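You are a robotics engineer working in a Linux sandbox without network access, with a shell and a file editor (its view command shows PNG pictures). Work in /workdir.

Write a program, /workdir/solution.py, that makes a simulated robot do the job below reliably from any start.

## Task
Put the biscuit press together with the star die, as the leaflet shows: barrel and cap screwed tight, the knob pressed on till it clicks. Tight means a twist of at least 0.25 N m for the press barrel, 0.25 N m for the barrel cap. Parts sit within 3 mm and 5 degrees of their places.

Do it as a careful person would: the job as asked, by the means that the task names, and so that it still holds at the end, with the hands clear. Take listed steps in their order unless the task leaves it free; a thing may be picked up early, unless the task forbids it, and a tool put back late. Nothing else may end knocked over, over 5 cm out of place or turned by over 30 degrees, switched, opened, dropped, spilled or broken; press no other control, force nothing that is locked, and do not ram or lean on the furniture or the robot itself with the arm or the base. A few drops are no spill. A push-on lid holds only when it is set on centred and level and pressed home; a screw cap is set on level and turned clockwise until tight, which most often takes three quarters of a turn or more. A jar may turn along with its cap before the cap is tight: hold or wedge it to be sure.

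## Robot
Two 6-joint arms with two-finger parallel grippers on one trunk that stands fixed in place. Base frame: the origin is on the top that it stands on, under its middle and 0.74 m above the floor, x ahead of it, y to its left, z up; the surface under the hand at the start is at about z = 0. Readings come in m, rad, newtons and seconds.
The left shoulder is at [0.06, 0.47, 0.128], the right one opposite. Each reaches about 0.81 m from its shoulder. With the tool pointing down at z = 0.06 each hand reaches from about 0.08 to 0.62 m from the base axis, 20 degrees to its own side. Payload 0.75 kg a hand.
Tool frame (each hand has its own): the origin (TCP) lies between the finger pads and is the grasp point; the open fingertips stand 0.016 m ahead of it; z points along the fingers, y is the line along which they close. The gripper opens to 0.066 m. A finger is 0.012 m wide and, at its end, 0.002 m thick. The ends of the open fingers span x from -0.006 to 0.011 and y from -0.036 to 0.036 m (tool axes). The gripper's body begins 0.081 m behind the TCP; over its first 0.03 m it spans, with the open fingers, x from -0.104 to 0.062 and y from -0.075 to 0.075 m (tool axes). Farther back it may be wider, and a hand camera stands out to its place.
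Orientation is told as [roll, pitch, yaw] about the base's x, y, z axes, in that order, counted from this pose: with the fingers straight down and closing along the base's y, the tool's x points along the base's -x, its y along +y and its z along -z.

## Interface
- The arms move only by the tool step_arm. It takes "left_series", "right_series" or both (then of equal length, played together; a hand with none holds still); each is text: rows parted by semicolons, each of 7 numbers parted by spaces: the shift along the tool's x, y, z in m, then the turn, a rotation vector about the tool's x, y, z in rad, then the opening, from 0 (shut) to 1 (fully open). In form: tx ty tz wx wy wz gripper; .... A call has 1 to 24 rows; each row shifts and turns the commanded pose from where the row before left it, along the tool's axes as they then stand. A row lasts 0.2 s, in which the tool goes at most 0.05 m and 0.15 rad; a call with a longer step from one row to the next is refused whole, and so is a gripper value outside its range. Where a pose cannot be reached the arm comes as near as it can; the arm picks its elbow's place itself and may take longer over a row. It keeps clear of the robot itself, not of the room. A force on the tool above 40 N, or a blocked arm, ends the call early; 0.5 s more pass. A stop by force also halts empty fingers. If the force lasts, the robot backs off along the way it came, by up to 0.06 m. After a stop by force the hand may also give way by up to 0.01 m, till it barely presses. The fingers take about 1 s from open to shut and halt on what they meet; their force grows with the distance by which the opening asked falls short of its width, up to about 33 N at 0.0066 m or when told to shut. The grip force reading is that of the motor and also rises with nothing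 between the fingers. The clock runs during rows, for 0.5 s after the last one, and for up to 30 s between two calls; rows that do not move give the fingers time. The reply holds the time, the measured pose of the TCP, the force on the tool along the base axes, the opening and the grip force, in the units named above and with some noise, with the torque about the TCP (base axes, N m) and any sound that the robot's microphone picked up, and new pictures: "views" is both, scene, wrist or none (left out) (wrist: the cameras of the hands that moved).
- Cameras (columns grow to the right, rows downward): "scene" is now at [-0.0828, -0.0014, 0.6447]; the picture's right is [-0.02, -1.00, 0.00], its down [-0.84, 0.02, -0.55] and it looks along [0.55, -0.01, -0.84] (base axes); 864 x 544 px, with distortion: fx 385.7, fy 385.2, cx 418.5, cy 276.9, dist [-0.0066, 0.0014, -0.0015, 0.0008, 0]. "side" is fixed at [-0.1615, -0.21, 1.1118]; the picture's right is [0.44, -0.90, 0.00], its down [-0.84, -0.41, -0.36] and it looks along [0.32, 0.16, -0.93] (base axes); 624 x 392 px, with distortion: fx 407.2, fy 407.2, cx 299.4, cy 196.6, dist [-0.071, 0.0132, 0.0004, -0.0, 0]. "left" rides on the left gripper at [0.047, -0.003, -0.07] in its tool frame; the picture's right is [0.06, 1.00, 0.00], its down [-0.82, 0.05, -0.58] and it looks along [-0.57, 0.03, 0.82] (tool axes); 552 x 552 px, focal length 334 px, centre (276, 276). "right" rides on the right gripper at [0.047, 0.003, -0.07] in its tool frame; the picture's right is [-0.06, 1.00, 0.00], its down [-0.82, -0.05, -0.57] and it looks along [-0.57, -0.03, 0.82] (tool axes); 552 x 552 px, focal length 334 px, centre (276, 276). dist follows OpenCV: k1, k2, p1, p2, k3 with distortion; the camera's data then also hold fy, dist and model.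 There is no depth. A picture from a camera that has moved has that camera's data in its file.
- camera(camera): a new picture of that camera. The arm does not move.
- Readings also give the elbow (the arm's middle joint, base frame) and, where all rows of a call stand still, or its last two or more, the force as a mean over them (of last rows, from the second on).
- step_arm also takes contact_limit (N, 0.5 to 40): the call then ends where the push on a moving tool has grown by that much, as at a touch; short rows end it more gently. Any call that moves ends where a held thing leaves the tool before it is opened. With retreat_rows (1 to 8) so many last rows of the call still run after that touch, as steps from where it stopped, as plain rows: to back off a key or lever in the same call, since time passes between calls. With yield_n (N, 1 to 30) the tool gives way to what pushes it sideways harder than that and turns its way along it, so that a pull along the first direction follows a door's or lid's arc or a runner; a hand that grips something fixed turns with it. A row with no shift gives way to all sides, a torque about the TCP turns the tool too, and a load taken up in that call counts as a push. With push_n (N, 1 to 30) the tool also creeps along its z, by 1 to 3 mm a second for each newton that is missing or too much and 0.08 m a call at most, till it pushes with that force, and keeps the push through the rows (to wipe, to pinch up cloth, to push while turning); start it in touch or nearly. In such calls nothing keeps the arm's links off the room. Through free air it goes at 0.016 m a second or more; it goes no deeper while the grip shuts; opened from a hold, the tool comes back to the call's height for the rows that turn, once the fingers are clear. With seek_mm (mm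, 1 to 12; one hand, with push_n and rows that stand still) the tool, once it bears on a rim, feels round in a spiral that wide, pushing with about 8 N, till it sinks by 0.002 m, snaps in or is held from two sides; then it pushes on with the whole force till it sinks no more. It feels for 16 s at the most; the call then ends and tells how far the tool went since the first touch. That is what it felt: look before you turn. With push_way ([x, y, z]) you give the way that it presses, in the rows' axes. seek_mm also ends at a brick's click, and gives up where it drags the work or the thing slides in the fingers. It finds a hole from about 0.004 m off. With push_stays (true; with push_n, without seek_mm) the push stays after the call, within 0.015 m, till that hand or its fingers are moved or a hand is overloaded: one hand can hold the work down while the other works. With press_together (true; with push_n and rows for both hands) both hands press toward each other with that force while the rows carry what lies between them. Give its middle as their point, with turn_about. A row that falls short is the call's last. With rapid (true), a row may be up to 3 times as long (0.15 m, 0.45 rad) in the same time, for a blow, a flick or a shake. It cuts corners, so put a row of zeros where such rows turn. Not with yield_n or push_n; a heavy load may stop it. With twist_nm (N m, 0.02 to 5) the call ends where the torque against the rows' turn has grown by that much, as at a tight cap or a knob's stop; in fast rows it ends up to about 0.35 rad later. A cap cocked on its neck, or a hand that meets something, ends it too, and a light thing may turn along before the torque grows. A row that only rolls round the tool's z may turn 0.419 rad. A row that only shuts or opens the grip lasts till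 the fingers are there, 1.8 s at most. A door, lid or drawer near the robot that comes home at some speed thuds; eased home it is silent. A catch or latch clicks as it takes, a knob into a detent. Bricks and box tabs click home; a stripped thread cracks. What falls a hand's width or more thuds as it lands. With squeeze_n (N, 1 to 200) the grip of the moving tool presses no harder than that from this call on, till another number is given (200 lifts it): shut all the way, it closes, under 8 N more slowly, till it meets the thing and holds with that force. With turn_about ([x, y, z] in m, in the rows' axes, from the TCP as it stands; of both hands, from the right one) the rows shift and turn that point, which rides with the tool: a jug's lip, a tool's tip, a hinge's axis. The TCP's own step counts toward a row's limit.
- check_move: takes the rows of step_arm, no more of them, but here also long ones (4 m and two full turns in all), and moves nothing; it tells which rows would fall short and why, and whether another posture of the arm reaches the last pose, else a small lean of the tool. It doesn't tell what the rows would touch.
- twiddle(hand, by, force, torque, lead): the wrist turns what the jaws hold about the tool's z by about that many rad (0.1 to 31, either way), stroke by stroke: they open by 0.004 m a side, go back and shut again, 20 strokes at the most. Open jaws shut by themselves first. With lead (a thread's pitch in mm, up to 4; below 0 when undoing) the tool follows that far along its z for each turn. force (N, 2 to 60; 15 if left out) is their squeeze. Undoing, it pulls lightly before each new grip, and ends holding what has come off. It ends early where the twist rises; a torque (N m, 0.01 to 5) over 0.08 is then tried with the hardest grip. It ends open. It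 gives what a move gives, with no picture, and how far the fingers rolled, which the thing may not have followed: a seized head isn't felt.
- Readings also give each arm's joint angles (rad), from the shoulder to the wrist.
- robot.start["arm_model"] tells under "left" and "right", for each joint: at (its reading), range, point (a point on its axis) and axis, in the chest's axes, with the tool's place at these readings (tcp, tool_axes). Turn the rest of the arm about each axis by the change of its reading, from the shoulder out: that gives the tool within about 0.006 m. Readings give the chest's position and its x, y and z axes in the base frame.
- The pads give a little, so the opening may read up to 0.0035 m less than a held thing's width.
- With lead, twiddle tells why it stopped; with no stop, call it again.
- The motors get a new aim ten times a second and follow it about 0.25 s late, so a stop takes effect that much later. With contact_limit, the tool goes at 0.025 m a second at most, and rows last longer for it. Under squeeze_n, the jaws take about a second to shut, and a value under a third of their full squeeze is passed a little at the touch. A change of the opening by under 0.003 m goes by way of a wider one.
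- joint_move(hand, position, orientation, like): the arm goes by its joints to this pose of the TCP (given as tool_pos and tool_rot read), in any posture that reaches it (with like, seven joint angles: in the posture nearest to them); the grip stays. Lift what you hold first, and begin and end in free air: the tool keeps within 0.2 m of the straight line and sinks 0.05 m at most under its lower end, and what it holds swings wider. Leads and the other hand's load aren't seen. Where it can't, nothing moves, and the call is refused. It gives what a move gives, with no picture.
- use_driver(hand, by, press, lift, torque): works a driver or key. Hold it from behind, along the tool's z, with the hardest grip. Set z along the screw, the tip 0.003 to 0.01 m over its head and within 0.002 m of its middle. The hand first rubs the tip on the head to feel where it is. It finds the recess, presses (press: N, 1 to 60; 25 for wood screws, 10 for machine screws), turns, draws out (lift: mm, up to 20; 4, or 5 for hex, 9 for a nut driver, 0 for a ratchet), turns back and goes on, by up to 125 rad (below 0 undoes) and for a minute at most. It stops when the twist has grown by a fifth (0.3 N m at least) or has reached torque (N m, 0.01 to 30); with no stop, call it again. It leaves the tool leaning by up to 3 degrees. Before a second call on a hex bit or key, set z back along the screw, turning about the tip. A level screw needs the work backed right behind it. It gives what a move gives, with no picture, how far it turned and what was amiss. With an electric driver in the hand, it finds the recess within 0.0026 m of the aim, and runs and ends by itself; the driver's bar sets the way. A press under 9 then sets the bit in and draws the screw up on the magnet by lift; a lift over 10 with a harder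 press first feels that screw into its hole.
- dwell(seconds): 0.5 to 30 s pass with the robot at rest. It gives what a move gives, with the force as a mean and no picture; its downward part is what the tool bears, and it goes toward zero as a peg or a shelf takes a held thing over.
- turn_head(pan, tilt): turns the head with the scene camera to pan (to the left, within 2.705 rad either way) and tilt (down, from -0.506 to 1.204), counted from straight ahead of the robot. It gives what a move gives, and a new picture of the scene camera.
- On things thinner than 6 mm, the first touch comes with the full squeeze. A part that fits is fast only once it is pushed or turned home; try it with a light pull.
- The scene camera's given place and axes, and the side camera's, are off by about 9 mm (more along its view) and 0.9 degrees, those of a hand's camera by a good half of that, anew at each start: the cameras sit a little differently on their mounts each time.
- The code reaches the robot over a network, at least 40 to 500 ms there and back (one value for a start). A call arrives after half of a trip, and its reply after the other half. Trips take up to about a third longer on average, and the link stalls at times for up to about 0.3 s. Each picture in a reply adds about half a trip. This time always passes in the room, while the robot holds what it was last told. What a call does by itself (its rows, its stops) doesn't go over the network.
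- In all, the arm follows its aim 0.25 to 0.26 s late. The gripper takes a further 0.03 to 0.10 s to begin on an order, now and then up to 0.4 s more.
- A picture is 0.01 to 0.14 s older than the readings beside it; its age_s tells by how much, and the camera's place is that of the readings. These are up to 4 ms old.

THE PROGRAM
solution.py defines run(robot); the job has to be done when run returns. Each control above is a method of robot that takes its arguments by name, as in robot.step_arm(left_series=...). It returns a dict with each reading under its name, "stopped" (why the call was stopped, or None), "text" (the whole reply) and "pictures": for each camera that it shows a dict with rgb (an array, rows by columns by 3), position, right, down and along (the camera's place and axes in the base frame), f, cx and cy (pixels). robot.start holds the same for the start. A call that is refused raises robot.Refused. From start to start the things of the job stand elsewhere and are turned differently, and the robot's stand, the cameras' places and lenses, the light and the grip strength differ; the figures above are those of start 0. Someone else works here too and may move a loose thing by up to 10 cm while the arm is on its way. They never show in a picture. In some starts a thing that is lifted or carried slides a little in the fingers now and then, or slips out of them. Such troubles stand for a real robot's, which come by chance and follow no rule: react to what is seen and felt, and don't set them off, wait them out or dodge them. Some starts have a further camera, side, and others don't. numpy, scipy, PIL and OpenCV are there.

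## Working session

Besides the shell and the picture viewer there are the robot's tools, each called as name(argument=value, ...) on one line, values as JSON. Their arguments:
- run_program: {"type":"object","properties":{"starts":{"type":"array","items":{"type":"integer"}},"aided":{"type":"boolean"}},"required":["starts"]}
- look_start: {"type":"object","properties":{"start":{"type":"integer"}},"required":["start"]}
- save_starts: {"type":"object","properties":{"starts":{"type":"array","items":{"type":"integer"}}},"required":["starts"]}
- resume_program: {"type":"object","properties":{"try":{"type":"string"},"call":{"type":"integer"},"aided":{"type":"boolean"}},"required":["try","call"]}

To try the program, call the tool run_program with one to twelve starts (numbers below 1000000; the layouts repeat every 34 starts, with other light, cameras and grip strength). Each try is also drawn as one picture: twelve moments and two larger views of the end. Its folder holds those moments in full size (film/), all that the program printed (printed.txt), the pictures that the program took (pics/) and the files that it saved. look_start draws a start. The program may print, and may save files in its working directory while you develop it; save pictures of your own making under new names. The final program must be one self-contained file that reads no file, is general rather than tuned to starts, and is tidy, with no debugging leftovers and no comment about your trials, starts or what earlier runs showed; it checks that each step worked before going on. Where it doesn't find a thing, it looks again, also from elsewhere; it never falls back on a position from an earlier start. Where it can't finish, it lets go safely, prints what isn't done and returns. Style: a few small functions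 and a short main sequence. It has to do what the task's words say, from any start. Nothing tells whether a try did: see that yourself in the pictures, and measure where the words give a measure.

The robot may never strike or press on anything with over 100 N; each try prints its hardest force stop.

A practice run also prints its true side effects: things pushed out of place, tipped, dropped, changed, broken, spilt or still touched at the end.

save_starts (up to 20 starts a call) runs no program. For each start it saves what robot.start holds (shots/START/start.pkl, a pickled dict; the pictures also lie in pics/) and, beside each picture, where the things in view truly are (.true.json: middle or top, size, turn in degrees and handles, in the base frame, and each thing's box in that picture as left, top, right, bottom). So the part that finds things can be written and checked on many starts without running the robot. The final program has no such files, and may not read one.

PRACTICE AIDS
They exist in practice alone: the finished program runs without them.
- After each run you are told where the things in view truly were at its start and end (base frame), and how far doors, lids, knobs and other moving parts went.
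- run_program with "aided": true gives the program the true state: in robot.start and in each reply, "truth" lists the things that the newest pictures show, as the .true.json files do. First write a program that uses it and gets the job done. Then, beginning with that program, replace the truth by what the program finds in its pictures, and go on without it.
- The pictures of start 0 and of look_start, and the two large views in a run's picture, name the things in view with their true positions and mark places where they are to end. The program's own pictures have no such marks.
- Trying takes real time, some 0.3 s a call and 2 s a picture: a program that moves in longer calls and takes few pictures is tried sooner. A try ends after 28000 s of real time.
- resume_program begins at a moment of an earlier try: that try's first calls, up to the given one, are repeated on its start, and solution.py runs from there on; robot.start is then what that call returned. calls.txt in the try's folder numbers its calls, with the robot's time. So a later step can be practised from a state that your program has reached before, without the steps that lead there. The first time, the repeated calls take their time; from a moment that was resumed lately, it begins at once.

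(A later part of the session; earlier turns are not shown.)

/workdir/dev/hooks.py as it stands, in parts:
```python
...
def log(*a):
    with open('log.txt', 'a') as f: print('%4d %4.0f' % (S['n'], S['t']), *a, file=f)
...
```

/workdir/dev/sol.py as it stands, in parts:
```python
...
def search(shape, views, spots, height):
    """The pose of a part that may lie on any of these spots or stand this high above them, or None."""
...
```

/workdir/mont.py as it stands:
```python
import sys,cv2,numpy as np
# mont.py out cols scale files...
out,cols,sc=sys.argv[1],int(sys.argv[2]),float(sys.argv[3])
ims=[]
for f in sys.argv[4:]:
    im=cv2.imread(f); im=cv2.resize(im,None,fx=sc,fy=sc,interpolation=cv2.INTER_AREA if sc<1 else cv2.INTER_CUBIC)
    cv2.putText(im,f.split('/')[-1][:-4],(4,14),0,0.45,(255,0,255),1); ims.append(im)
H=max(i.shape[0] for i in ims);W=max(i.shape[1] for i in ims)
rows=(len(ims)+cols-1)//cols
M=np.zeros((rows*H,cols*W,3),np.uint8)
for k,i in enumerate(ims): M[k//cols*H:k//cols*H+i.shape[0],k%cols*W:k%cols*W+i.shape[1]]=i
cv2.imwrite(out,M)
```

```bash
cd /workdir; for k in 13 14; do awk '/STEP 8/,0' runs/039_start$k/log.txt | cut -c1-170 | grep -v "no room"; done;  awk '/STEP 4/,/STEP 5/' runs/039_start14/log.txt | cut -c1-170; awk '/STEP 6/,/STEP 7/' runs/039_start0/log.txt | cut -c1-170;  python3 mont.py v/a.png 2 0.6 $(ls runs/039_start14/o0[89]*.jpg | tail -5)  $(ls runs/039_start13/o09*.jpg | tail -5)
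```

```text
 871 1190 STEP 8 put the sleeve on cpu 114
 872 1192 checkpoint call 872
 877 1197   grasp sleeve right tilt 70 q [ 0.7 -0.1  2.6 -0.4  1.  -0.6]
 885 1207     sight sleeve [ 225.6 -429.7    9.2] tilt [-0.3 57.3] moved [ 0.1 -0.2 -0.1] share 0.95
 901 1224     creep right left -0.2 miss [0.6 0.7 0.2] calls 11 F [0.9 0.6 3.9] q [ 0.7 -0.1  2.6 -0.3  1.  -0.7]
 902 1226     grip right w 17.6 gf 24.8 moved [-0.2 -0.2 -0.4] F [-0.5  0.2  2.9]
 905 1228     measure sleeve [ 221.9 -432.7   54.1] tilt [-0.3 57.3] moved [-0.3 -0.2 -0.3] share 0.81
 910 1235     measure sleeve [316.2 -38.5 194.4] tilt [ 1.7 -0. ] moved [-1.2  1.3  0.5] share 0.83
 913 1238     measure sleeve [259.6 -67.9 185.3] tilt [3.5 0.1] moved [-0.2  0.4  0.2] share 0.85
 913 1238     sight plunger [227.7 -10.9   9. ] tilt [0.2 0. ] moved [-1.3 -2.4  0.2] share 0.91
 919 1246     measure sleeve [228.1  -9.6 180.2] tilt [0.4 0. ] moved [-0.1  0.2  0. ] share 0.86
 925 1252     creep right left 9.7 miss [ 0.2 -1.  -9.7] calls 6 F [1.9 0.8 8.3] q [ 0.8  0.4  1.6  1.2  1.4 -1.9]
 926 1254     route m 0.015 2 ends -2 59 inspect
 930 1258     measure sleeve [287.8 -40.1 195.3] tilt [0.3 0.5] moved [ 0.1  0.  -0. ] share 0.86
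 933 1261     measure sleeve [231.8 -69.2 185.8] tilt [1.3 1.7] moved [ 0.  0. -0.] share 0.86
 933 1261     sight plunger [228.4 -11.5   9. ] tilt [0.1 0.1] moved [ 0.5 -0.6 -0. ] share 0.89
 939 1268     measure sleeve [227.7 -11.5 180.5] tilt [0.2 0.4] moved [-0.  0. -0.] share 0.86
 946 1275     creep right left 10.1 miss [  0.2  -1.5 -10.1] calls 7 F [1.9 0.9 9.9] q [ 0.8  0.4  1.6  1.2  1.4 -1.9]
 947 1277     route m 0.015 2 ends -2 59 inspect
 951 1281     measure sleeve [287.7 -40.  194.9] tilt [0.3 0.6] moved [ 0.1 -0.   0. ] share 0.86
 954 1284     measure sleeve [231.5 -69.6 185.8] tilt [1.3 1.9] moved [ 0.  0. -0.] share 0.86
 954 1284     sight plunger [228.7 -11.7   9.2] tilt [0.  0.1] moved [ 0.2 -0.1  0.1] share 0.89
 960 1291     measure sleeve [229.2 -10.8 180.6] tilt [0.2 0.1] moved [-0.  0. -0.] share 0.86
 966 1298     creep right left 10.2 miss [  1.   -1.4 -10.2] calls 6 F [1.8 0.4 7.5] q [ 0.8  0.4  1.6  1.2  1.4 -2. ]
 967 1299 !!!! TROUBLE the sleeve does not go onto the press ['run', 'attempt', 'mount', 'put_on']
 967 1299 END cpu 122
 858 1037 STEP 8 put the sleeve on cpu 132
 859 1038 checkpoint call 859
 863 1042   grasp sleeve right tilt 85 q [0.6 0.3 1.9 0.  1.  0.5]
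 870 1049     sight sleeve [ 348.2 -271.8    8.6] tilt [57.2  2.4] moved [ 0.6  0.1 -0.4] share 0.76
 886 1064     creep right left -1.0 miss [0.7 0.6 1. ] calls 11 F [-2.1 -1.6  3.2] q [0.6 0.3 1.9 0.  1.  0.5]
 887 1065     grip right w 17.6 gf 30.9 moved [-0.1  0.3 -0.1] F [-3.4 -2.   3. ]
 890 1068     measure sleeve [ 345.3 -273.2   46.9] tilt [57.2  2.5] moved [ 0.4 -0.1  0. ] share 0.79
 897 1077     measure sleeve [253.4 -94.6 201.6] tilt [-0.5  0.2] moved [-0.  -0.6 -0.3] share 0.83
 900 1079     measure sleeve [252.2  -6.2 195.2] tilt [0.3 0.8] moved [ 0.  -0.2 -0.1] share 0.82
 900 1079     sight plunger [254.5  -3.1   9.8] tilt [-0.  -0.1] moved [2.5 0.3 0.2] share 0.46
 900 1079 !!!! TROUBLE the plunger is not where it was expected ['attempt', 'mount', 'put_on', 'enter', 'sight']
 900 1079 END cpu 137
 416  526 STEP 4 put the plunger in cpu 101
 417  527 checkpoint call 417
 420  530   grasp plunger left tilt -30 q [-1.  -0.4  2.3 -0.5  1.3 -1.1]
 428  540     sight plunger [ 70.5 251.5   0.3] tilt [0. 0.] moved [-0.3 -0.  -0.6] share 0.97
 444  556     creep left left -0.1 miss [ 0.4 -0.6  0.1] calls 11 F [ 1.1 -1.   4.2] q [-1.  -0.4  2.3 -0.5  1.3 -1.1]
 445  557     grip left w 7.6 gf 31.3 moved [-0.1 -0.4 -0.5] F [ 2.  -1.7  5.7]
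 448  559     measure plunger [ 67.7 255.5  42.7] tilt [ 0.8 -1.3] moved [-0.4  0.3  0.2] share 0.58
 452  564     measure plunger [218.1  64.7 149.8] tilt [ 0.7 -1.1] moved [-0.2  0.3 -0.1] share 0.56
 455  567     measure plunger [278.7  63.  149.9] tilt [ 0.6 -0.9] moved [-0.  -0.  -0.1] share 0.56
 455  567     sight barrel [250.3  -0.3   8.7] tilt [-0.1 -0. ] moved [-0.8 -0.2 -0.6] share 0.96
 461  573     measure plunger [247.2   1.9 127.2] tilt [ 0.7 -1.8] moved [-1.7  2.1 -0.1] share 0.72
 461  573     route m 0.015 1 ends -6 20 come_over
 467  579     measure plunger [249.6   0.  135.7] tilt [ 0.7 -0.2] moved [-1.2 -0.8  0.1] share 0.89
 471  582     creep left left 9.0 miss [ 0.3  2.8 -9. ] calls 4 F [ 5.7 -8.  12.7] q [-1.1  0.2  1.3 -0.3  1.2 -2.3]
 472  595   ** step_arm ['the left tool went since the first touch: [0.0068, -0.0008, -0.081]']
 472  595     SEEK moved [  6.6  -0.5 -80.8] F [-0.8  0.7  2.8]
 485  606     creep left left 0.7 miss [-0.1  2.4 -0.7] calls 13 F [ 2.2 -4.   9.6] q [-1.1  0.3  1.6 -0.4  0.9 -2.2]
 486  606     ease 9.6 -> 2.4 dz 0.0
 487  608     grip left w 21.6 gf 0.0 moved [ 0.1  1.  -1. ] F [ 0.5 -1.8  2.3]
 488  609     route m 0.015 2 ends -0 59 inspect
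 496  617     sight barrel [254.7  -1.5   9.1] tilt [-0.1 -0.1] moved [ 4.4 -1.2  0.3] share 0.85
 496  617     sight plunger [253.5  -2.    9.6] tilt [0.1 0.1] moved [-1.  -0.5  0.5] share 0.93
 496  617    SITS plunger True
 496  617 STEP 5 put the finger grip on cpu 109
 578  771 STEP 6 set the cap on cpu 86
 579  773 checkpoint call 579
 584  779   grasp cap left tilt -15 q [-0.9 -0.   2.4 -0.1  1.1 -0.1]
 592  791     sight cap [187.  296.6   7.9] tilt [-0.   0.3] moved [-0.1 -0.3 -0. ] share 0.83
 608  808     creep left left 0.1 miss [-0.1  0.1 -0.1] calls 11 F [0.5 0.4 4.6] q [-0.9 -0.   2.4 -0.1  1.1 -0.1]
 609  809     grip left w 54.9 gf 32.7 moved [-0.1  0.2 -0.5] F [-3.1  3.   5.1]
 612  812     measure cap [183.7 300.1  48.6] tilt [ 0.6 -0.8] moved [ 0.1 -0.7 -0.6] share 0.58
 617  819     measure cap [290.7  30.8 197.1] tilt [ 0.1 -0.6] moved [0.1 0.1 0.1] share 0.65
 620  822     measure cap [232.   57.3 185.6] tilt [ 1.2 -2.4] moved [ 0.1 -0.   0.1] share 0.62
 620  822     sight plunger [230.   -1.   10.6] tilt [ 0.2 -0. ] moved [0.5 0.1 0.1] share 0.94
 627  831     measure cap [230.3  -2.9 182.7] tilt [-0.2 -0.2] moved [ 0. -0.  0.] share 0.65
 639  843     creep left left -3.4 miss [-0.1 -0.6  3.4] calls 12 F [ 2.  -3.3  4.8] q [-1.1  0.4  1.3 -0.3  1.3 -2.2]
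 647  850     creep left left 4.6 miss [ 0.3  0.9 -4.6] calls 8 F [ 1.5 -1.9  9.4] q [-1.1  0.4  1.4 -0.3  1.2 -2.1]
 648  867   ** step_arm ['the left tool went since the first touch: [0.0044, 0.0076, -0.0035]']
 648  867     SEEK moved [ 4.7  7.5 -3.5] F [-7.3  9.6  1. ]
 649  868     grip left w 65.5 gf 0.0 moved [ 2.5  1.4 -3.5] F [-5.2  9.2 -2. ]
 659  880     sight cap [232.    5.  116.1] tilt [-0.  0.] moved [2.2 6.5 0.5] share 0.74
 659  880     sight cap [232.1   5.1 116.3] tilt [-0.   0.2] moved [0.1 0.1 0.8] share 0.77
 659  880    SITS cap True
 659  880 STEP 7 screw the cap tight cpu 94
```

View /workdir/v/a.png

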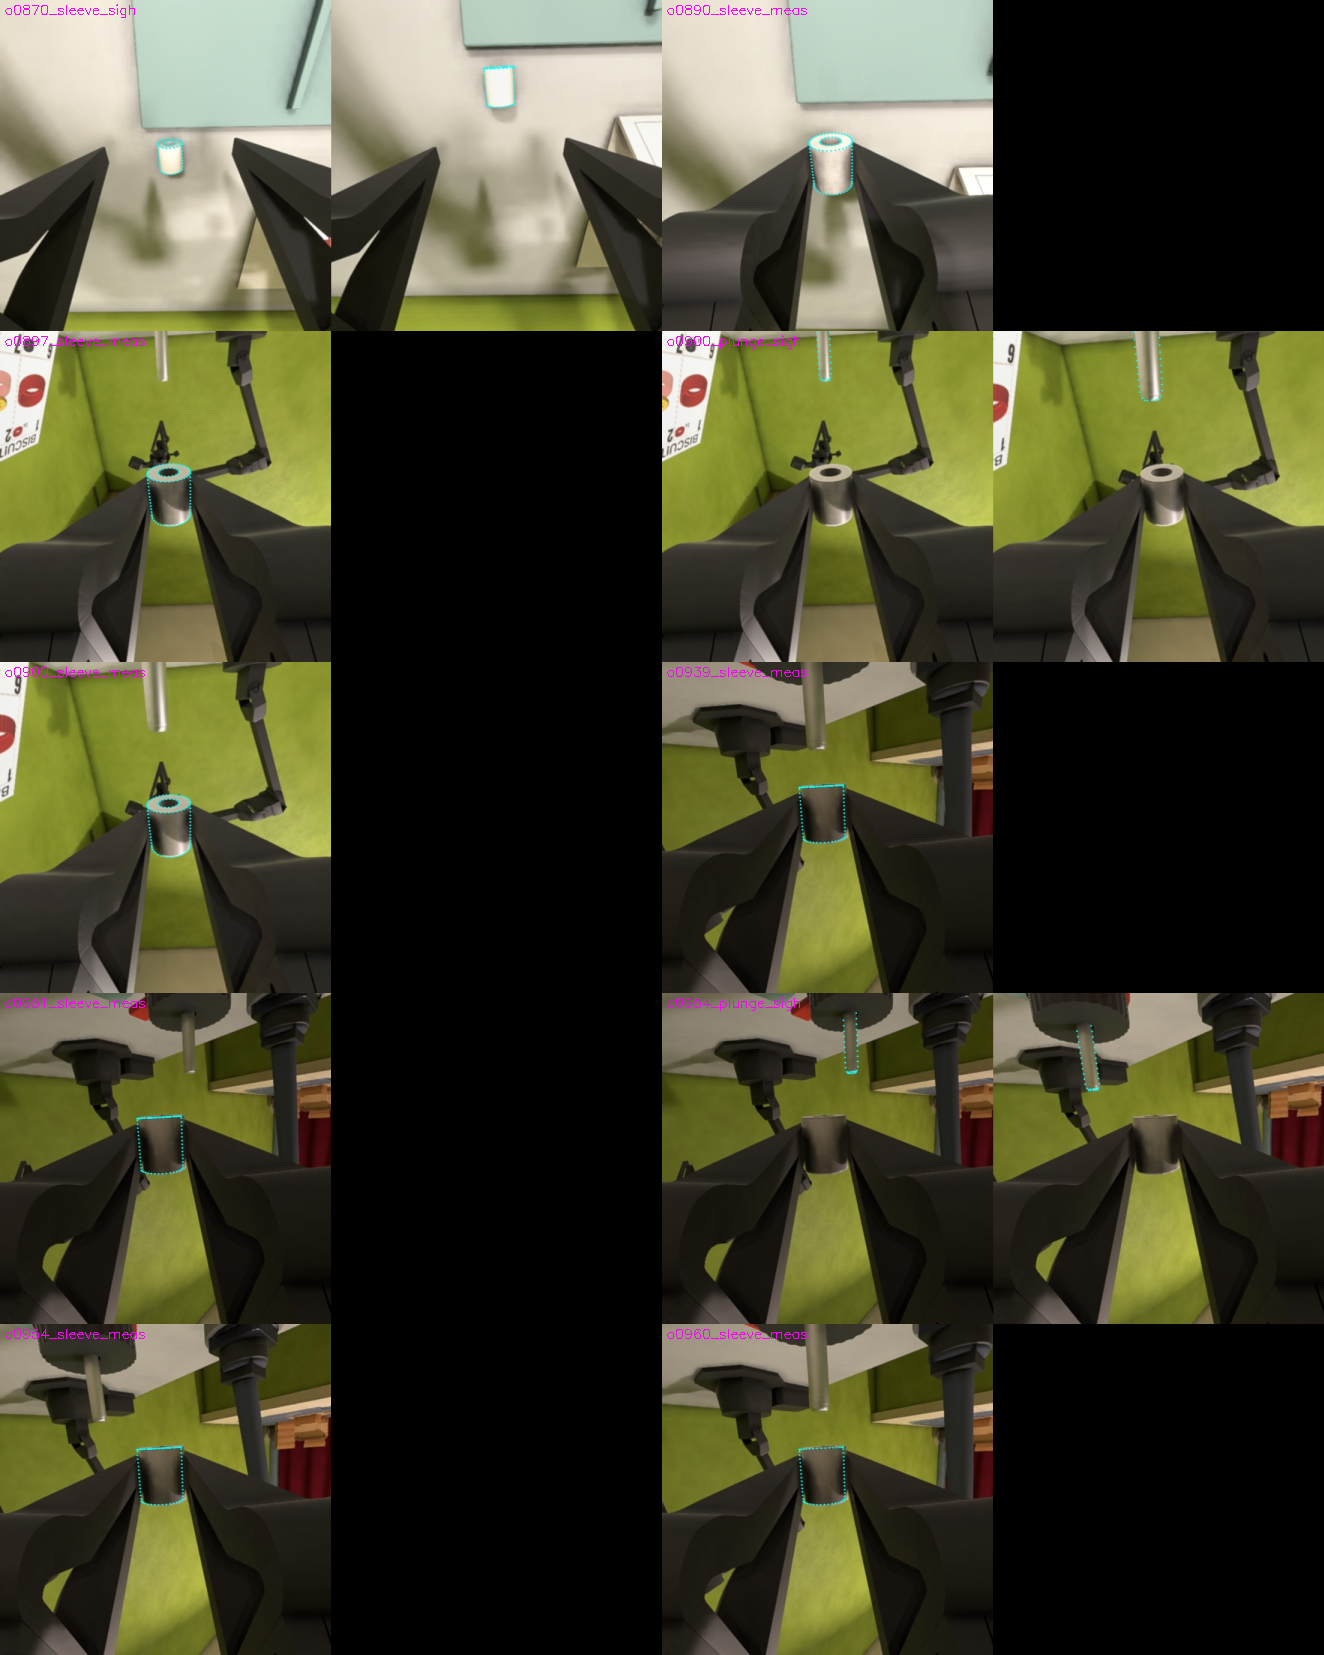

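```bash
cd /workdir; cat > dev/stat.py <<'E'
import sys,glob,re,collections,numpy as np
sh=collections.defaultdict(list);cr=collections.defaultdict(list)
for f in sorted(sum([glob.glob(f'/workdir/runs/{r}_start*/log.txt') for r in sys.argv[1:]],[])):
    step=-1;k=f.split('start')[1].split('/')[0];i=0
    for l in open(f):
        m=re.search(r'STEP (\d+)',l)
        if m: step=int(m[1]);i=0
        m=re.search(r'(\w+) (\w+) \[.*share ([\d.]+)',l)
        if m: sh[step,m[1],m[2]].append((float(m[3]),k))
        m=re.search(r'creep \w+ left (\S+) miss \[(.*?)\]',l)
        if m:
            v=np.array(m[2].split(),float);cr[step,min(i,3)].append((float(m[1]),np.hypot(*v[:2]),k));i+=1
for key in sorted(sh):
    v=sorted(sh[key]);print(key,len(v),'med %.2f'%v[len(v)//2][0],'low',' '.join('%.2f@%s'%x for x in v[:3]))
for key in sorted(cr):
    a=np.array([x[:2] for x in cr[key]]);print(key,len(a),'left %.1f..%.1f'%(a[:,0].min(),a[:,0].max()),'lat med %.1f max %.1f@%s'%(np.median(a[:,1]),a[:,1].max(),cr[key][a[:,1].argmax()][2]))
E
mv dev/stat.py dev/stats.py; python3 dev/stats.py 039; awk '/STEP 8/,0' runs/039_start0/log.txt | cut -c1-170
```

```text
(0, 'measure', 'cap') 2 med 0.72 low 0.71@5 0.72@5
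(0, 'measure', 'ring') 12 med 0.81 low 0.75@13 0.75@3 0.76@4
(0, 'sight', 'cap') 2 med 0.79 low 0.76@5 0.79@5
(0, 'sight', 'ring') 12 med 0.89 low 0.75@0 0.85@3 0.86@14
(1, 'measure', 'die') 24 med 0.80 low 0.72@0 0.72@4 0.74@4
(1, 'sight', 'die') 12 med 0.84 low 0.79@4 0.80@14 0.82@13
(1, 'sight', 'ring') 12 med 0.86 low 0.82@14 0.83@13 0.83@5
(2, 'measure', 'barrel') 24 med 0.89 low 0.84@3 0.85@3 0.86@3
(2, 'sight', 'barrel') 12 med 0.90 low 0.84@3 0.88@13 0.89@0
(2, 'sight', 'ring') 12 med 0.90 low 0.81@3 0.86@5 0.88@5
(3, 'beside', 'ring') 6 med 0.95 low 0.92@13 0.94@14 0.95@0
(3, 'measure', 'barrel') 12 med 0.83 low 0.73@4 0.73@5 0.78@4
(3, 'sight', 'barrel') 12 med 0.88 low 0.84@4 0.86@0 0.86@3
(3, 'sight', 'ring') 6 med 0.88 low 0.81@4 0.86@0 0.87@5
(4, 'measure', 'plunger') 25 med 0.91 low 0.56@14 0.56@14 0.58@14
(4, 'sight', 'barrel') 12 med 0.90 low 0.80@3 0.82@4 0.84@0
(4, 'sight', 'plunger') 12 med 0.93 low 0.88@3 0.89@13 0.90@3
(5, 'measure', 'grip') 24 med 0.71 low 0.57@4 0.57@4 0.58@4
(5, 'sight', 'barrel') 12 med 0.80 low 0.64@4 0.66@3 0.67@14
(5, 'sight', 'grip') 12 med 0.83 low 0.69@4 0.72@0 0.80@13
(6, 'measure', 'cap') 24 med 0.66 low 0.58@0 0.59@14 0.59@14
(6, 'sight', 'cap') 18 med 0.81 low 0.74@0 0.74@4 0.77@0
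(6, 'sight', 'plunger') 6 med 0.94 low 0.88@5 0.89@14 0.93@13
(7, 'beside', 'barrel') 6 med 0.93 low 0.92@0 0.92@14 0.93@3
(7, 'sight', 'cap') 36 med 0.76 low 0.66@14 0.70@0 0.71@0
(8, 'measure', 'sleeve') 29 med 0.75 low 0.66@4 0.67@3 0.67@4
(8, 'sight', 'cap') 4 med 0.87 low 0.80@4 0.82@0 0.87@3
(8, 'sight', 'plunger') 8 med 0.89 low 0.46@14 0.81@4 0.86@0
(8, 'sight', 'sleeve') 10 med 0.91 low 0.76@14 0.88@0 0.89@4
(9, 'measure', 'knob') 16 med 0.81 low 0.75@3 0.77@0 0.78@4
(9, 'sight', 'cap') 4 med 0.87 low 0.83@4 0.87@0 0.87@5
(9, 'sight', 'knob') 8 med 0.92 low 0.82@0 0.88@3 0.89@3
(9, 'sight', 'plunger') 4 med 0.78 low 0.66@0 0.74@4 0.78@3
(0, 0) 6 left -0.7..0.4 lat med 0.7 max 0.8@4
(0, 1) 6 left 1.9..2.8 lat med 0.6 max 2.0@3
(0, 2) 1 left -0.9..-0.9 lat med 0.5 max 0.5@5
(0, 3) 1 left 2.5..2.5 lat med 0.7 max 0.7@5
(1, 0) 6 left -1.1..0.3 lat med 0.5 max 0.6@0
(1, 1) 6 left -1.0..0.4 lat med 0.8 max 2.4@13
(2, 0) 6 left -1.1..0.3 lat med 0.6 max 1.1@3
(2, 1) 6 left 0.5..1.4 lat med 0.7 max 1.4@3
(3, 0) 6 left -1.0..0.1 lat med 0.4 max 0.7@4
(3, 1) 6 left -0.9..0.2 lat med 0.3 max 0.8@13
(3, 2) 6 left -1.5..-0.1 lat med 0.8 max 1.2@0
(3, 3) 12 left -1.7..2.3 lat med 0.9 max 1.2@13
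(4, 0) 6 left -1.7..0.3 lat med 0.6 max 1.1@3
(4, 1) 6 left -2.4..9.0 lat med 0.6 max 2.8@14
(4, 2) 6 left 0.7..2.5 lat med 1.5 max 2.6@4
(5, 0) 6 left -1.3..-0.1 lat med 0.4 max 0.6@0
(5, 1) 6 left -1.1..-0.2 lat med 0.5 max 0.7@0
(5, 2) 6 left 0.4..1.4 lat med 0.7 max 0.9@3
(6, 0) 6 left -0.9..0.3 lat med 0.4 max 0.6@3
(6, 1) 6 left -3.4..-0.1 lat med 0.5 max 1.0@3
(6, 2) 6 left 0.7..4.6 lat med 1.1 max 1.7@4
(7, 0) 6 left -2.1..-0.2 lat med 0.7 max 2.3@5
(7, 1) 6 left -0.7..0.3 lat med 0.5 max 0.7@0
(7, 2) 6 left -1.5..0.4 lat med 0.5 max 0.9@3
(7, 3) 12 left -1.6..0.3 lat med 0.7 max 0.9@13
(8, 0) 6 left -1.0..0.3 lat med 0.4 max 0.9@13
(8, 1) 5 left -2.4..9.7 lat med 0.4 max 1.0@13
(8, 2) 5 left -0.0..10.1 lat med 0.6 max 2.6@5
(8, 3) 1 left 10.2..10.2 lat med 1.7 max 1.7@13
(9, 0) 4 left -0.3..0.2 lat med 0.6 max 1.0@0
(9, 1) 4 left -1.9..-0.3 lat med 0.3 max 0.5@0
(9, 2) 4 left 0.2..2.0 lat med 1.6 max 2.6@0
 853 1168 STEP 8 put the sleeve on cpu 102
 854 1170 checkpoint call 854
 859 1176   grasp sleeve right tilt -15 q [1.5 0.2 2.  0.3 0.8 1.7]
 869 1190     sight sleeve [ 44.6 -85.6  -0.4] tilt [-0.2  0.2] moved [-0.2  0.4 -0.3] share 0.88
 885 1207     creep right left -0.2 miss [0.3 0.2 0.2] calls 11 F [0.1 1.5 4. ] q [1.5 0.2 2.  0.3 0.8 1.8]
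 886 1209     grip right w 18.6 gf 32.8 moved [-0.1 -0.2 -0.2] F [ 0.1 -0.1  7.2]
 889 1211     measure sleeve [ 43.8 -91.7  32.7] tilt [-0.2  3. ] moved [-0.2 -0.2  0.1] share 0.70
 893 1216     measure sleeve [192.3 -34.7 197. ] tilt [0.1 1. ] moved [ 0.  -0.   0.1] share 0.73
 896 1219     measure sleeve [253.   -4.4 197.4] tilt [0.5 1.3] moved [-0.1  0.   0. ] share 0.72
 896 1219     sight plunger [226.4   4.7  10.5] tilt [-0.3 -0.1] moved [ 1.1  7.  -0.1] share 0.86
 902 1227     measure sleeve [224.9   5.4 181. ] tilt [ 0.4 -0.2] moved [-0.   0.1 -0. ] share 0.75
 911 1236     creep right left -0.9 miss [-0.4  0.2  0.9] calls 9 F [2.2 2.8 4.7] q [1.1 0.4 1.2 0.2 1.4 2.1]
 921 1245     creep right left 2.0 miss [-0.  -0.5 -2. ] calls 10 F [ 4.1 13.3  8.8] q [1.1 0.4 1.4 0.2 1.3 2.1]
 923 1247     ease 8.8 -> 2.0 dz 0.4
 924 1248     grip right w 32.5 gf 0.0 moved [-0.  -1.9  0.2] F [-1.3 -1.  -2.8]
 933 1259     sight cap [225.4   1.3 109.3] tilt [-0.1  0.5] moved [-1.4 -2.4 -0.4] share 0.82
 933 1259     sight sleeve [224.5   0.6 125.2] tilt [-0.2 -0.6] moved [-1.  -0.8 -0.1] share 0.91
 933 1259    SITS sleeve True
 933 1259 STEP 9 press the knob on cpu 109
 934 1261 checkpoint call 934
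 938 1266   grasp knob left tilt 15 q [-1.6  0.4  1.7  0.2  1.  -1.6]
 947 1279     sight knob [92.7 37.3  0.8] tilt [0.1 0.4] moved [-0.2  0.7  1.2] share 0.96
 963 1296     creep left left -0.3 miss [-0.9 -0.4  0.3] calls 11 F [0.1 0.3 4. ] q [-1.6  0.4  1.8  0.3  1.  -1.6]
 964 1298     grip left w 32.0 gf 33.0 moved [ 0.6 -0.1 -0.2] F [-0.3  1.4  5.8]
 967 1300     measure knob [93.  43.  32.1] tilt [-0.5 -1.6] moved [-0.7  0.   0.1] share 0.83
 970 1305     measure knob [162.1  -5.5 187. ] tilt [ 0.2 -1.9] moved [ 0.   0.1 -0. ] share 0.77
 973 1308     measure knob [252.7  23.9 187.4] tilt [ 0.5 -1.9] moved [0.  0.1 0. ] share 0.80
 973 1308     sight plunger [224.9   1.4  10.3] tilt [-0.2  0. ] moved [-0.  -0.7 -0.2] share 0.66
 980 1316     measure knob [223.2   0.6 179.3] tilt [-0.  -0.3] moved [ 0.  -0.2 -0.1] share 0.85
 989 1325     creep left left -1.9 miss [-0.1 -0.5  1.9] calls 9 F [ 1.3 -4.9  3.6] q [-1.2  0.3  1.3 -0.1  1.3  0. ]
 993 1328   ** step_arm ['heard: snap']
 995 1330     creep left left 1.7 miss [-0.8  2.5 -1.7] calls 6 F [ 3.4 -5.3 14.7] q [-1.2  0.3  1.3 -0.1  1.3  0. ]
 996 1331     ease 14.7 -> -4.5 dz 0.9
 997 1332     grip left w 46.2 gf 0.0 moved [-0.6 -0.3  0.4] F [-2.4  8.4 -2.1]
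1004 1340     sight cap [223.9  -3.4 110. ] tilt [-0.1  0.5] moved [-1.5 -4.7  0.7] share 0.87
1004 1340     sight knob [223.1  -2.2 153. ] tilt [ 0.3 -0.5] moved [-0.7  1.1 -0.1] share 0.82
1004 1340    SITS knob True
1007 1345 END cpu 116
```

```bash
cd /workdir && wc -l src/*.py && cat build.sh && cat src/k_steps.py
```

```text
  152 src/a_geometry.py
  101 src/b_shapes.py
  144 src/c_vision.py
  184 src/d_arm.py
  100 src/e_room.py
  134 src/f_calibrate.py
   77 src/g_survey.py
  149 src/h_bench.py
  122 src/i_plan.py
  162 src/j_moves.py
  217 src/k_steps.py
 1542 total
#!/bin/bash
# build.sh [devtail]  -> solution.py ; dev/sol.py is the importable copy
cd /workdir; cat src/*.py > dev/sol.py; cp dev/sol.py solution.py
if [ -n "$1" ]; then cat dev/hooks.py "$1" >> solution.py; fi
python3 -m pyflakes dev/sol.py 2>/dev/null; python3 -c "import ast;ast.parse(open('/workdir/solution.py').read())"


# ---------------------------------------------------------------- the leaflet's steps

SEATS = {"ring": 0, "die": 4, "barrel": 8.5, "plunger": 8.5, "grip": 103.5, "cap": 109.5, "sleeve": 125.5, "knob": 152.5}
FITTING = {  # the part that it is aimed at, the one that it is checked against, its heights once entered and when let go
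    "die": ("ring", "ring", 21, 21), "barrel": ("ring", "ring", 15, 15), "plunger": ("barrel", "barrel", 110, 8.5),
    "grip": ("barrel", "barrel", 113, 103.5), "cap": ("plunger", None, 145, 115.5),
    "sleeve": ("plunger", "cap", 156, 125.5), "knob": ("plunger", "cap", 158, 152.5)}
MOVABLE = ["ring", "barrel", "plunger", "cap", "sleeve", "knob"]


def on_press(bench, height):
    return shift(bench.parts["ring"][:3, 3] + Z * height * MM)


def sits(bench, name, height):
    """Whether the pictures show a part on the press, centred, level and at this height."""
    base, top = FITTING[name][1], top_of(name, on_press(bench, height))
    arm = min(bench.arms, key=lambda arm: norm(arm.tool[:3, 3] - top))
    way = top - SHOULDER[arm.hand]
    views = inspect(bench, arm, name, pose(tool_rotation(np.arctan2(way[1], way[0])), top + Z * APPROACH))
    expected = shift(bench.sight(base or name, views, STANDING)[:3, 3])
    expected[2, 3] = expected[2, 3] + (height - SEATS[base]) * MM if base else on_press(bench, height)[2, 3]
    bench.parts[name] = pose(bench.parts[name][:3, :3], expected[:3, 3])
    place = bench.sight(name, views, [0.0007, 0.0007, 0.002, 0.02, 0.02, 0.05])
    miss = top_of(name, place) - top_of(name, expected)
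    return norm(miss[:2]) < (5 if name == "plunger" else 3) * MM and -5 * MM < miss[2] < 1.8 * MM and lean(place) < 4 * DEG


def confirm(bench, name, height):
    if not sits(bench, name, height):
        raise Trouble(f"the {name} does not sit where it should")


def enter(bench, arm, name, rise):
    """Aims the load at the press and lowers it till it has entered; returns its goal there, or None."""
    target, _, entered, last = FITTING[name]
    goal = plan_put(bench, arm, [on_press(bench, last)], rise + 0.02)
    views = inspect(bench, arm, target, shift(Z * rise) @ goal @ inverse(arm.held))
    doubt = STANDING * [1, 1, 0.5, 3, 3, 1] if target == "plunger" else STANDING
    goal[:2, 3] = top_of(target, bench.sight(target, views, doubt))[:2]
    poise(bench, arm, shift(Z * rise) @ goal)
    height = on_press(bench, entered)[2, 3]
    if lower(arm, goal, height - MM) > 2.5 * MM and target != "plunger" and name != "die":
        arm.seek()
    if (arm.tool @ arm.held)[2, 3] < height + (4 if name == "die" else 1.5) * MM:
        return goal
    arm.line(shift(Z * (goal[2, 3] + rise + 0.01 - (arm.tool @ arm.held)[2, 3])) @ arm.tool, 0.3)
    return None


def push_home(bench, arm, name, goal):
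    """Takes a part that has entered down to where it is let go."""
    goal[:2, 3], arm.heard = on_press(bench, 0)[:2, 3], ""
    if lower(arm, goal, goal[2, 3] - MM) > 2.5 * MM and name == "cap":
        arm.seek()
    for force in (8, 16, 24) if name == "knob" else ():
        if not arm.heard:
            arm.play([np.zeros(6)] * 10, push_n=force, push_way=(-arm.tool[2, :3]).tolist())


def put_on(bench, name, resting):
    """Fetches a part and leaves it on the press, where it is to rest at this height."""
    _, _, entered, last = FITTING[name]
    seat = on_press(bench, last)
    rise = max(bench.press_top() - seat[2, 3], 0) + 0.018
    arm = fetch(bench, name, [seat], rise + 0.03)
    for _ in range(3):
        goal = enter(bench, arm, name, rise)
        if goal is not None:
            break
    else:
        raise Trouble(f"the {name} does not go onto the press")
    if entered > last:
        push_home(bench, arm, name, goal)
    let_go(bench, arm)
    bench.parts[name] = pose(goal[:3, :3], on_press(bench, resting)[:3, 3])


def mount(bench, name):
    resting = SEATS[name] if name == "die" else FITTING[name][3]
    if not (bench.over_press(name) and sits(bench, name, resting)):
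        put_on(bench, name, resting)
        confirm(bench, name, resting)
    bench.press.append(name)


def place_ring(bench):
    """Stands the ring where both hands can work on it, after making room there."""
    site = choose_site(bench)
    for name in MOVABLE[1:]:
        if name in bench.parts and spacing(site[None], name, bench.parts[name])[0] < 0.065:
            move(bench, name, parking_spots(bench, name, site))
    if "ring" not in bench.parts or norm(bench.parts["ring"][:3, 3] - site) > 0.01:
        move(bench, "ring", [shift(site)])
    if lean(bench.parts["ring"]) > 3 * DEG:
        raise Trouble("the ring does not stand level")
    bench.parts["ring"], bench.press = shift([*bench.parts["ring"][:2, 3], site[2]]), ["ring"]


def tighten_barrel(bench):
    """One hand lifts the press and turns the barrel; the other holds the ring during each stroke."""
    moves = [shift(offset) for offset in corners((-0.03, 0, 0.04), (-0.04, 0, 0.04), [0.08])]
    worker, helper, aloft, side = plan_turning(bench, "barrel", moves, (11, 8, 80))
    take_hold(bench, worker, "barrel", turning_hold(worker, "barrel", bench.parts["barrel"]), 54 * MM)
    roll(worker, 0.12, STROKE[1], push_n=5, twist_nm=0.2, may_stop=True)
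    worker.ease()
    goal = aloft @ bench.parts["barrel"]
    lift(bench, worker, "barrel")
    come_over(bench, worker, goal @ inverse(worker.held))
    roll(worker, -0.2, STROKE[0])
    with beside(bench, helper, "ring", side):
        goal = worker.tool
        for _ in range(6):
            clasp(helper, "ring", 56 * MM)
            if stroke(worker):
                break
            helper.grip(FULL_OPENING)
            roll(worker, -0.2, STROKE[0])
            goal = shift(-Z * MM) @ goal
            worker.creep(pose(worker.tool[:3, :3], goal[:3, 3]))
        else:
            raise Trouble("the barrel does not come tight")
    bench.room(helper).travel(helper.home)
    for name in ("ring", "die"):
        worker.load[name] = worker.held @ shift(Z * (SEATS[name] - SEATS["barrel"]) * MM)
    set_down(bench, worker, [shift(choose_site(bench) + Z * SEATS["barrel"] * MM)])
    confirm(bench, "barrel", SEATS["barrel"])


def tighten_cap(bench):
    """One hand holds the barrel; the other turns the cap and takes a new hold for each stroke."""
    worker, helper, _, side = plan_turning(bench, "cap", [np.eye(4)], (71.5, 4, 82))
    with beside(bench, helper, "barrel", shift(-Z * SEATS["barrel"] * MM) @ side):
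        clasp(helper, "barrel", 47 * MM)
        for _ in range(6):
            take_hold(bench, worker, "cap", turning_hold(worker, "cap", bench.parts["cap"]), 55 * MM)
            worker.ease()
            tight = stroke(worker)
            let_go(bench, worker)
            if tight:
                break
        else:
            raise Trouble("the cap does not come tight")
    for arm in (worker, helper):
        bench.room(arm).travel(arm.home)
    confirm(bench, "cap", SEATS["cap"])


def free_hands(bench):
    """Sets down what is still carried, and opens any hand that is left shut or close to something."""
    for arm in bench.arms:
        if arm.load and arm.reading("width") > 3 * MM:
            name = arm.gripped
            if name in bench.press:
                set_down(bench, arm, [shift(choose_site(bench) + Z * norm((arm.held - arm.load["ring"])[:3, 3]))])
            else:
                spots = parking_spots(bench, name, on_press(bench, 0)[:3, 3] if bench.press else choose_site(bench))
                set_down(bench, arm, [bench.origins[name]] if name in ("die", "grip") else spots)
        elif arm.opening == 0 or bench.room(arm).gaps(arm.joints).min() < 0.01:
            let_go(bench, arm)


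def right_press(bench):
    """Stands the press up again if it has fallen over with nothing loose on it."""
    if bench.press and lean(bench.parts["ring"]) > FALLEN:
        if bench.press[-1] != "barrel":
            raise Trouble("the press has fallen over")
        move(bench, "barrel", [shift(choose_site(bench) + Z * bench.height("barrel"))])


def make_room(bench, name):
    """Moves aside the loose part that is nearest to this one."""
    place = bench.parts[name][:3, 3] if name in bench.parts else on_press(bench, 0)[:3, 3]
    loose = [other for other in MOVABLE if other in bench.parts and other not in bench.press + [name]]
    if loose:
        other = min(loose, key=lambda other: spacing(place[None], other, bench.parts[other])[0])
        move(bench, other, parking_spots(bench, other, choose_site(bench)))


def attempt(bench, step, *arguments):
    """Does a step; after a mishap it frees the hands, looks round and begins that step anew."""
    last = None
    for _ in range(5):
        try:
            free_hands(bench)
            bench.survey()
            if isinstance(last, NoRoom):
                make_room(bench, last.name)
            right_press(bench)
            return step(bench, *arguments)
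        except Trouble as trouble:
            print(f"Mishap: {trouble}.")
            last = trouble
    raise last


STEPS = [("stand the ring", place_ring), ("lay the star die in", mount, "die"), ("set the barrel in", mount, "barrel"),
         ("screw the barrel tight", tighten_barrel), ("put the plunger in", mount, "plunger"),
         ("put the finger grip on", mount, "grip"), ("set the cap on", mount, "cap"), ("screw the cap tight", tighten_cap),
         ("put the sleeve on", mount, "sleeve"), ("press the knob on", mount, "knob")]


def run(robot):
    bench, left = Bench(robot), list(STEPS)
    try:
        bench.set_up()
        while left:
            attempt(bench, *left[0][1:])
            del left[0]
        print("The press is put together.")
    except Trouble as trouble:
        print(f"Stopped: {trouble}. Not done: {', '.join(step[0] for step in left)}.")
    with contextlib.suppress(Trouble):
        free_hands(bench)
        bench.park()
```

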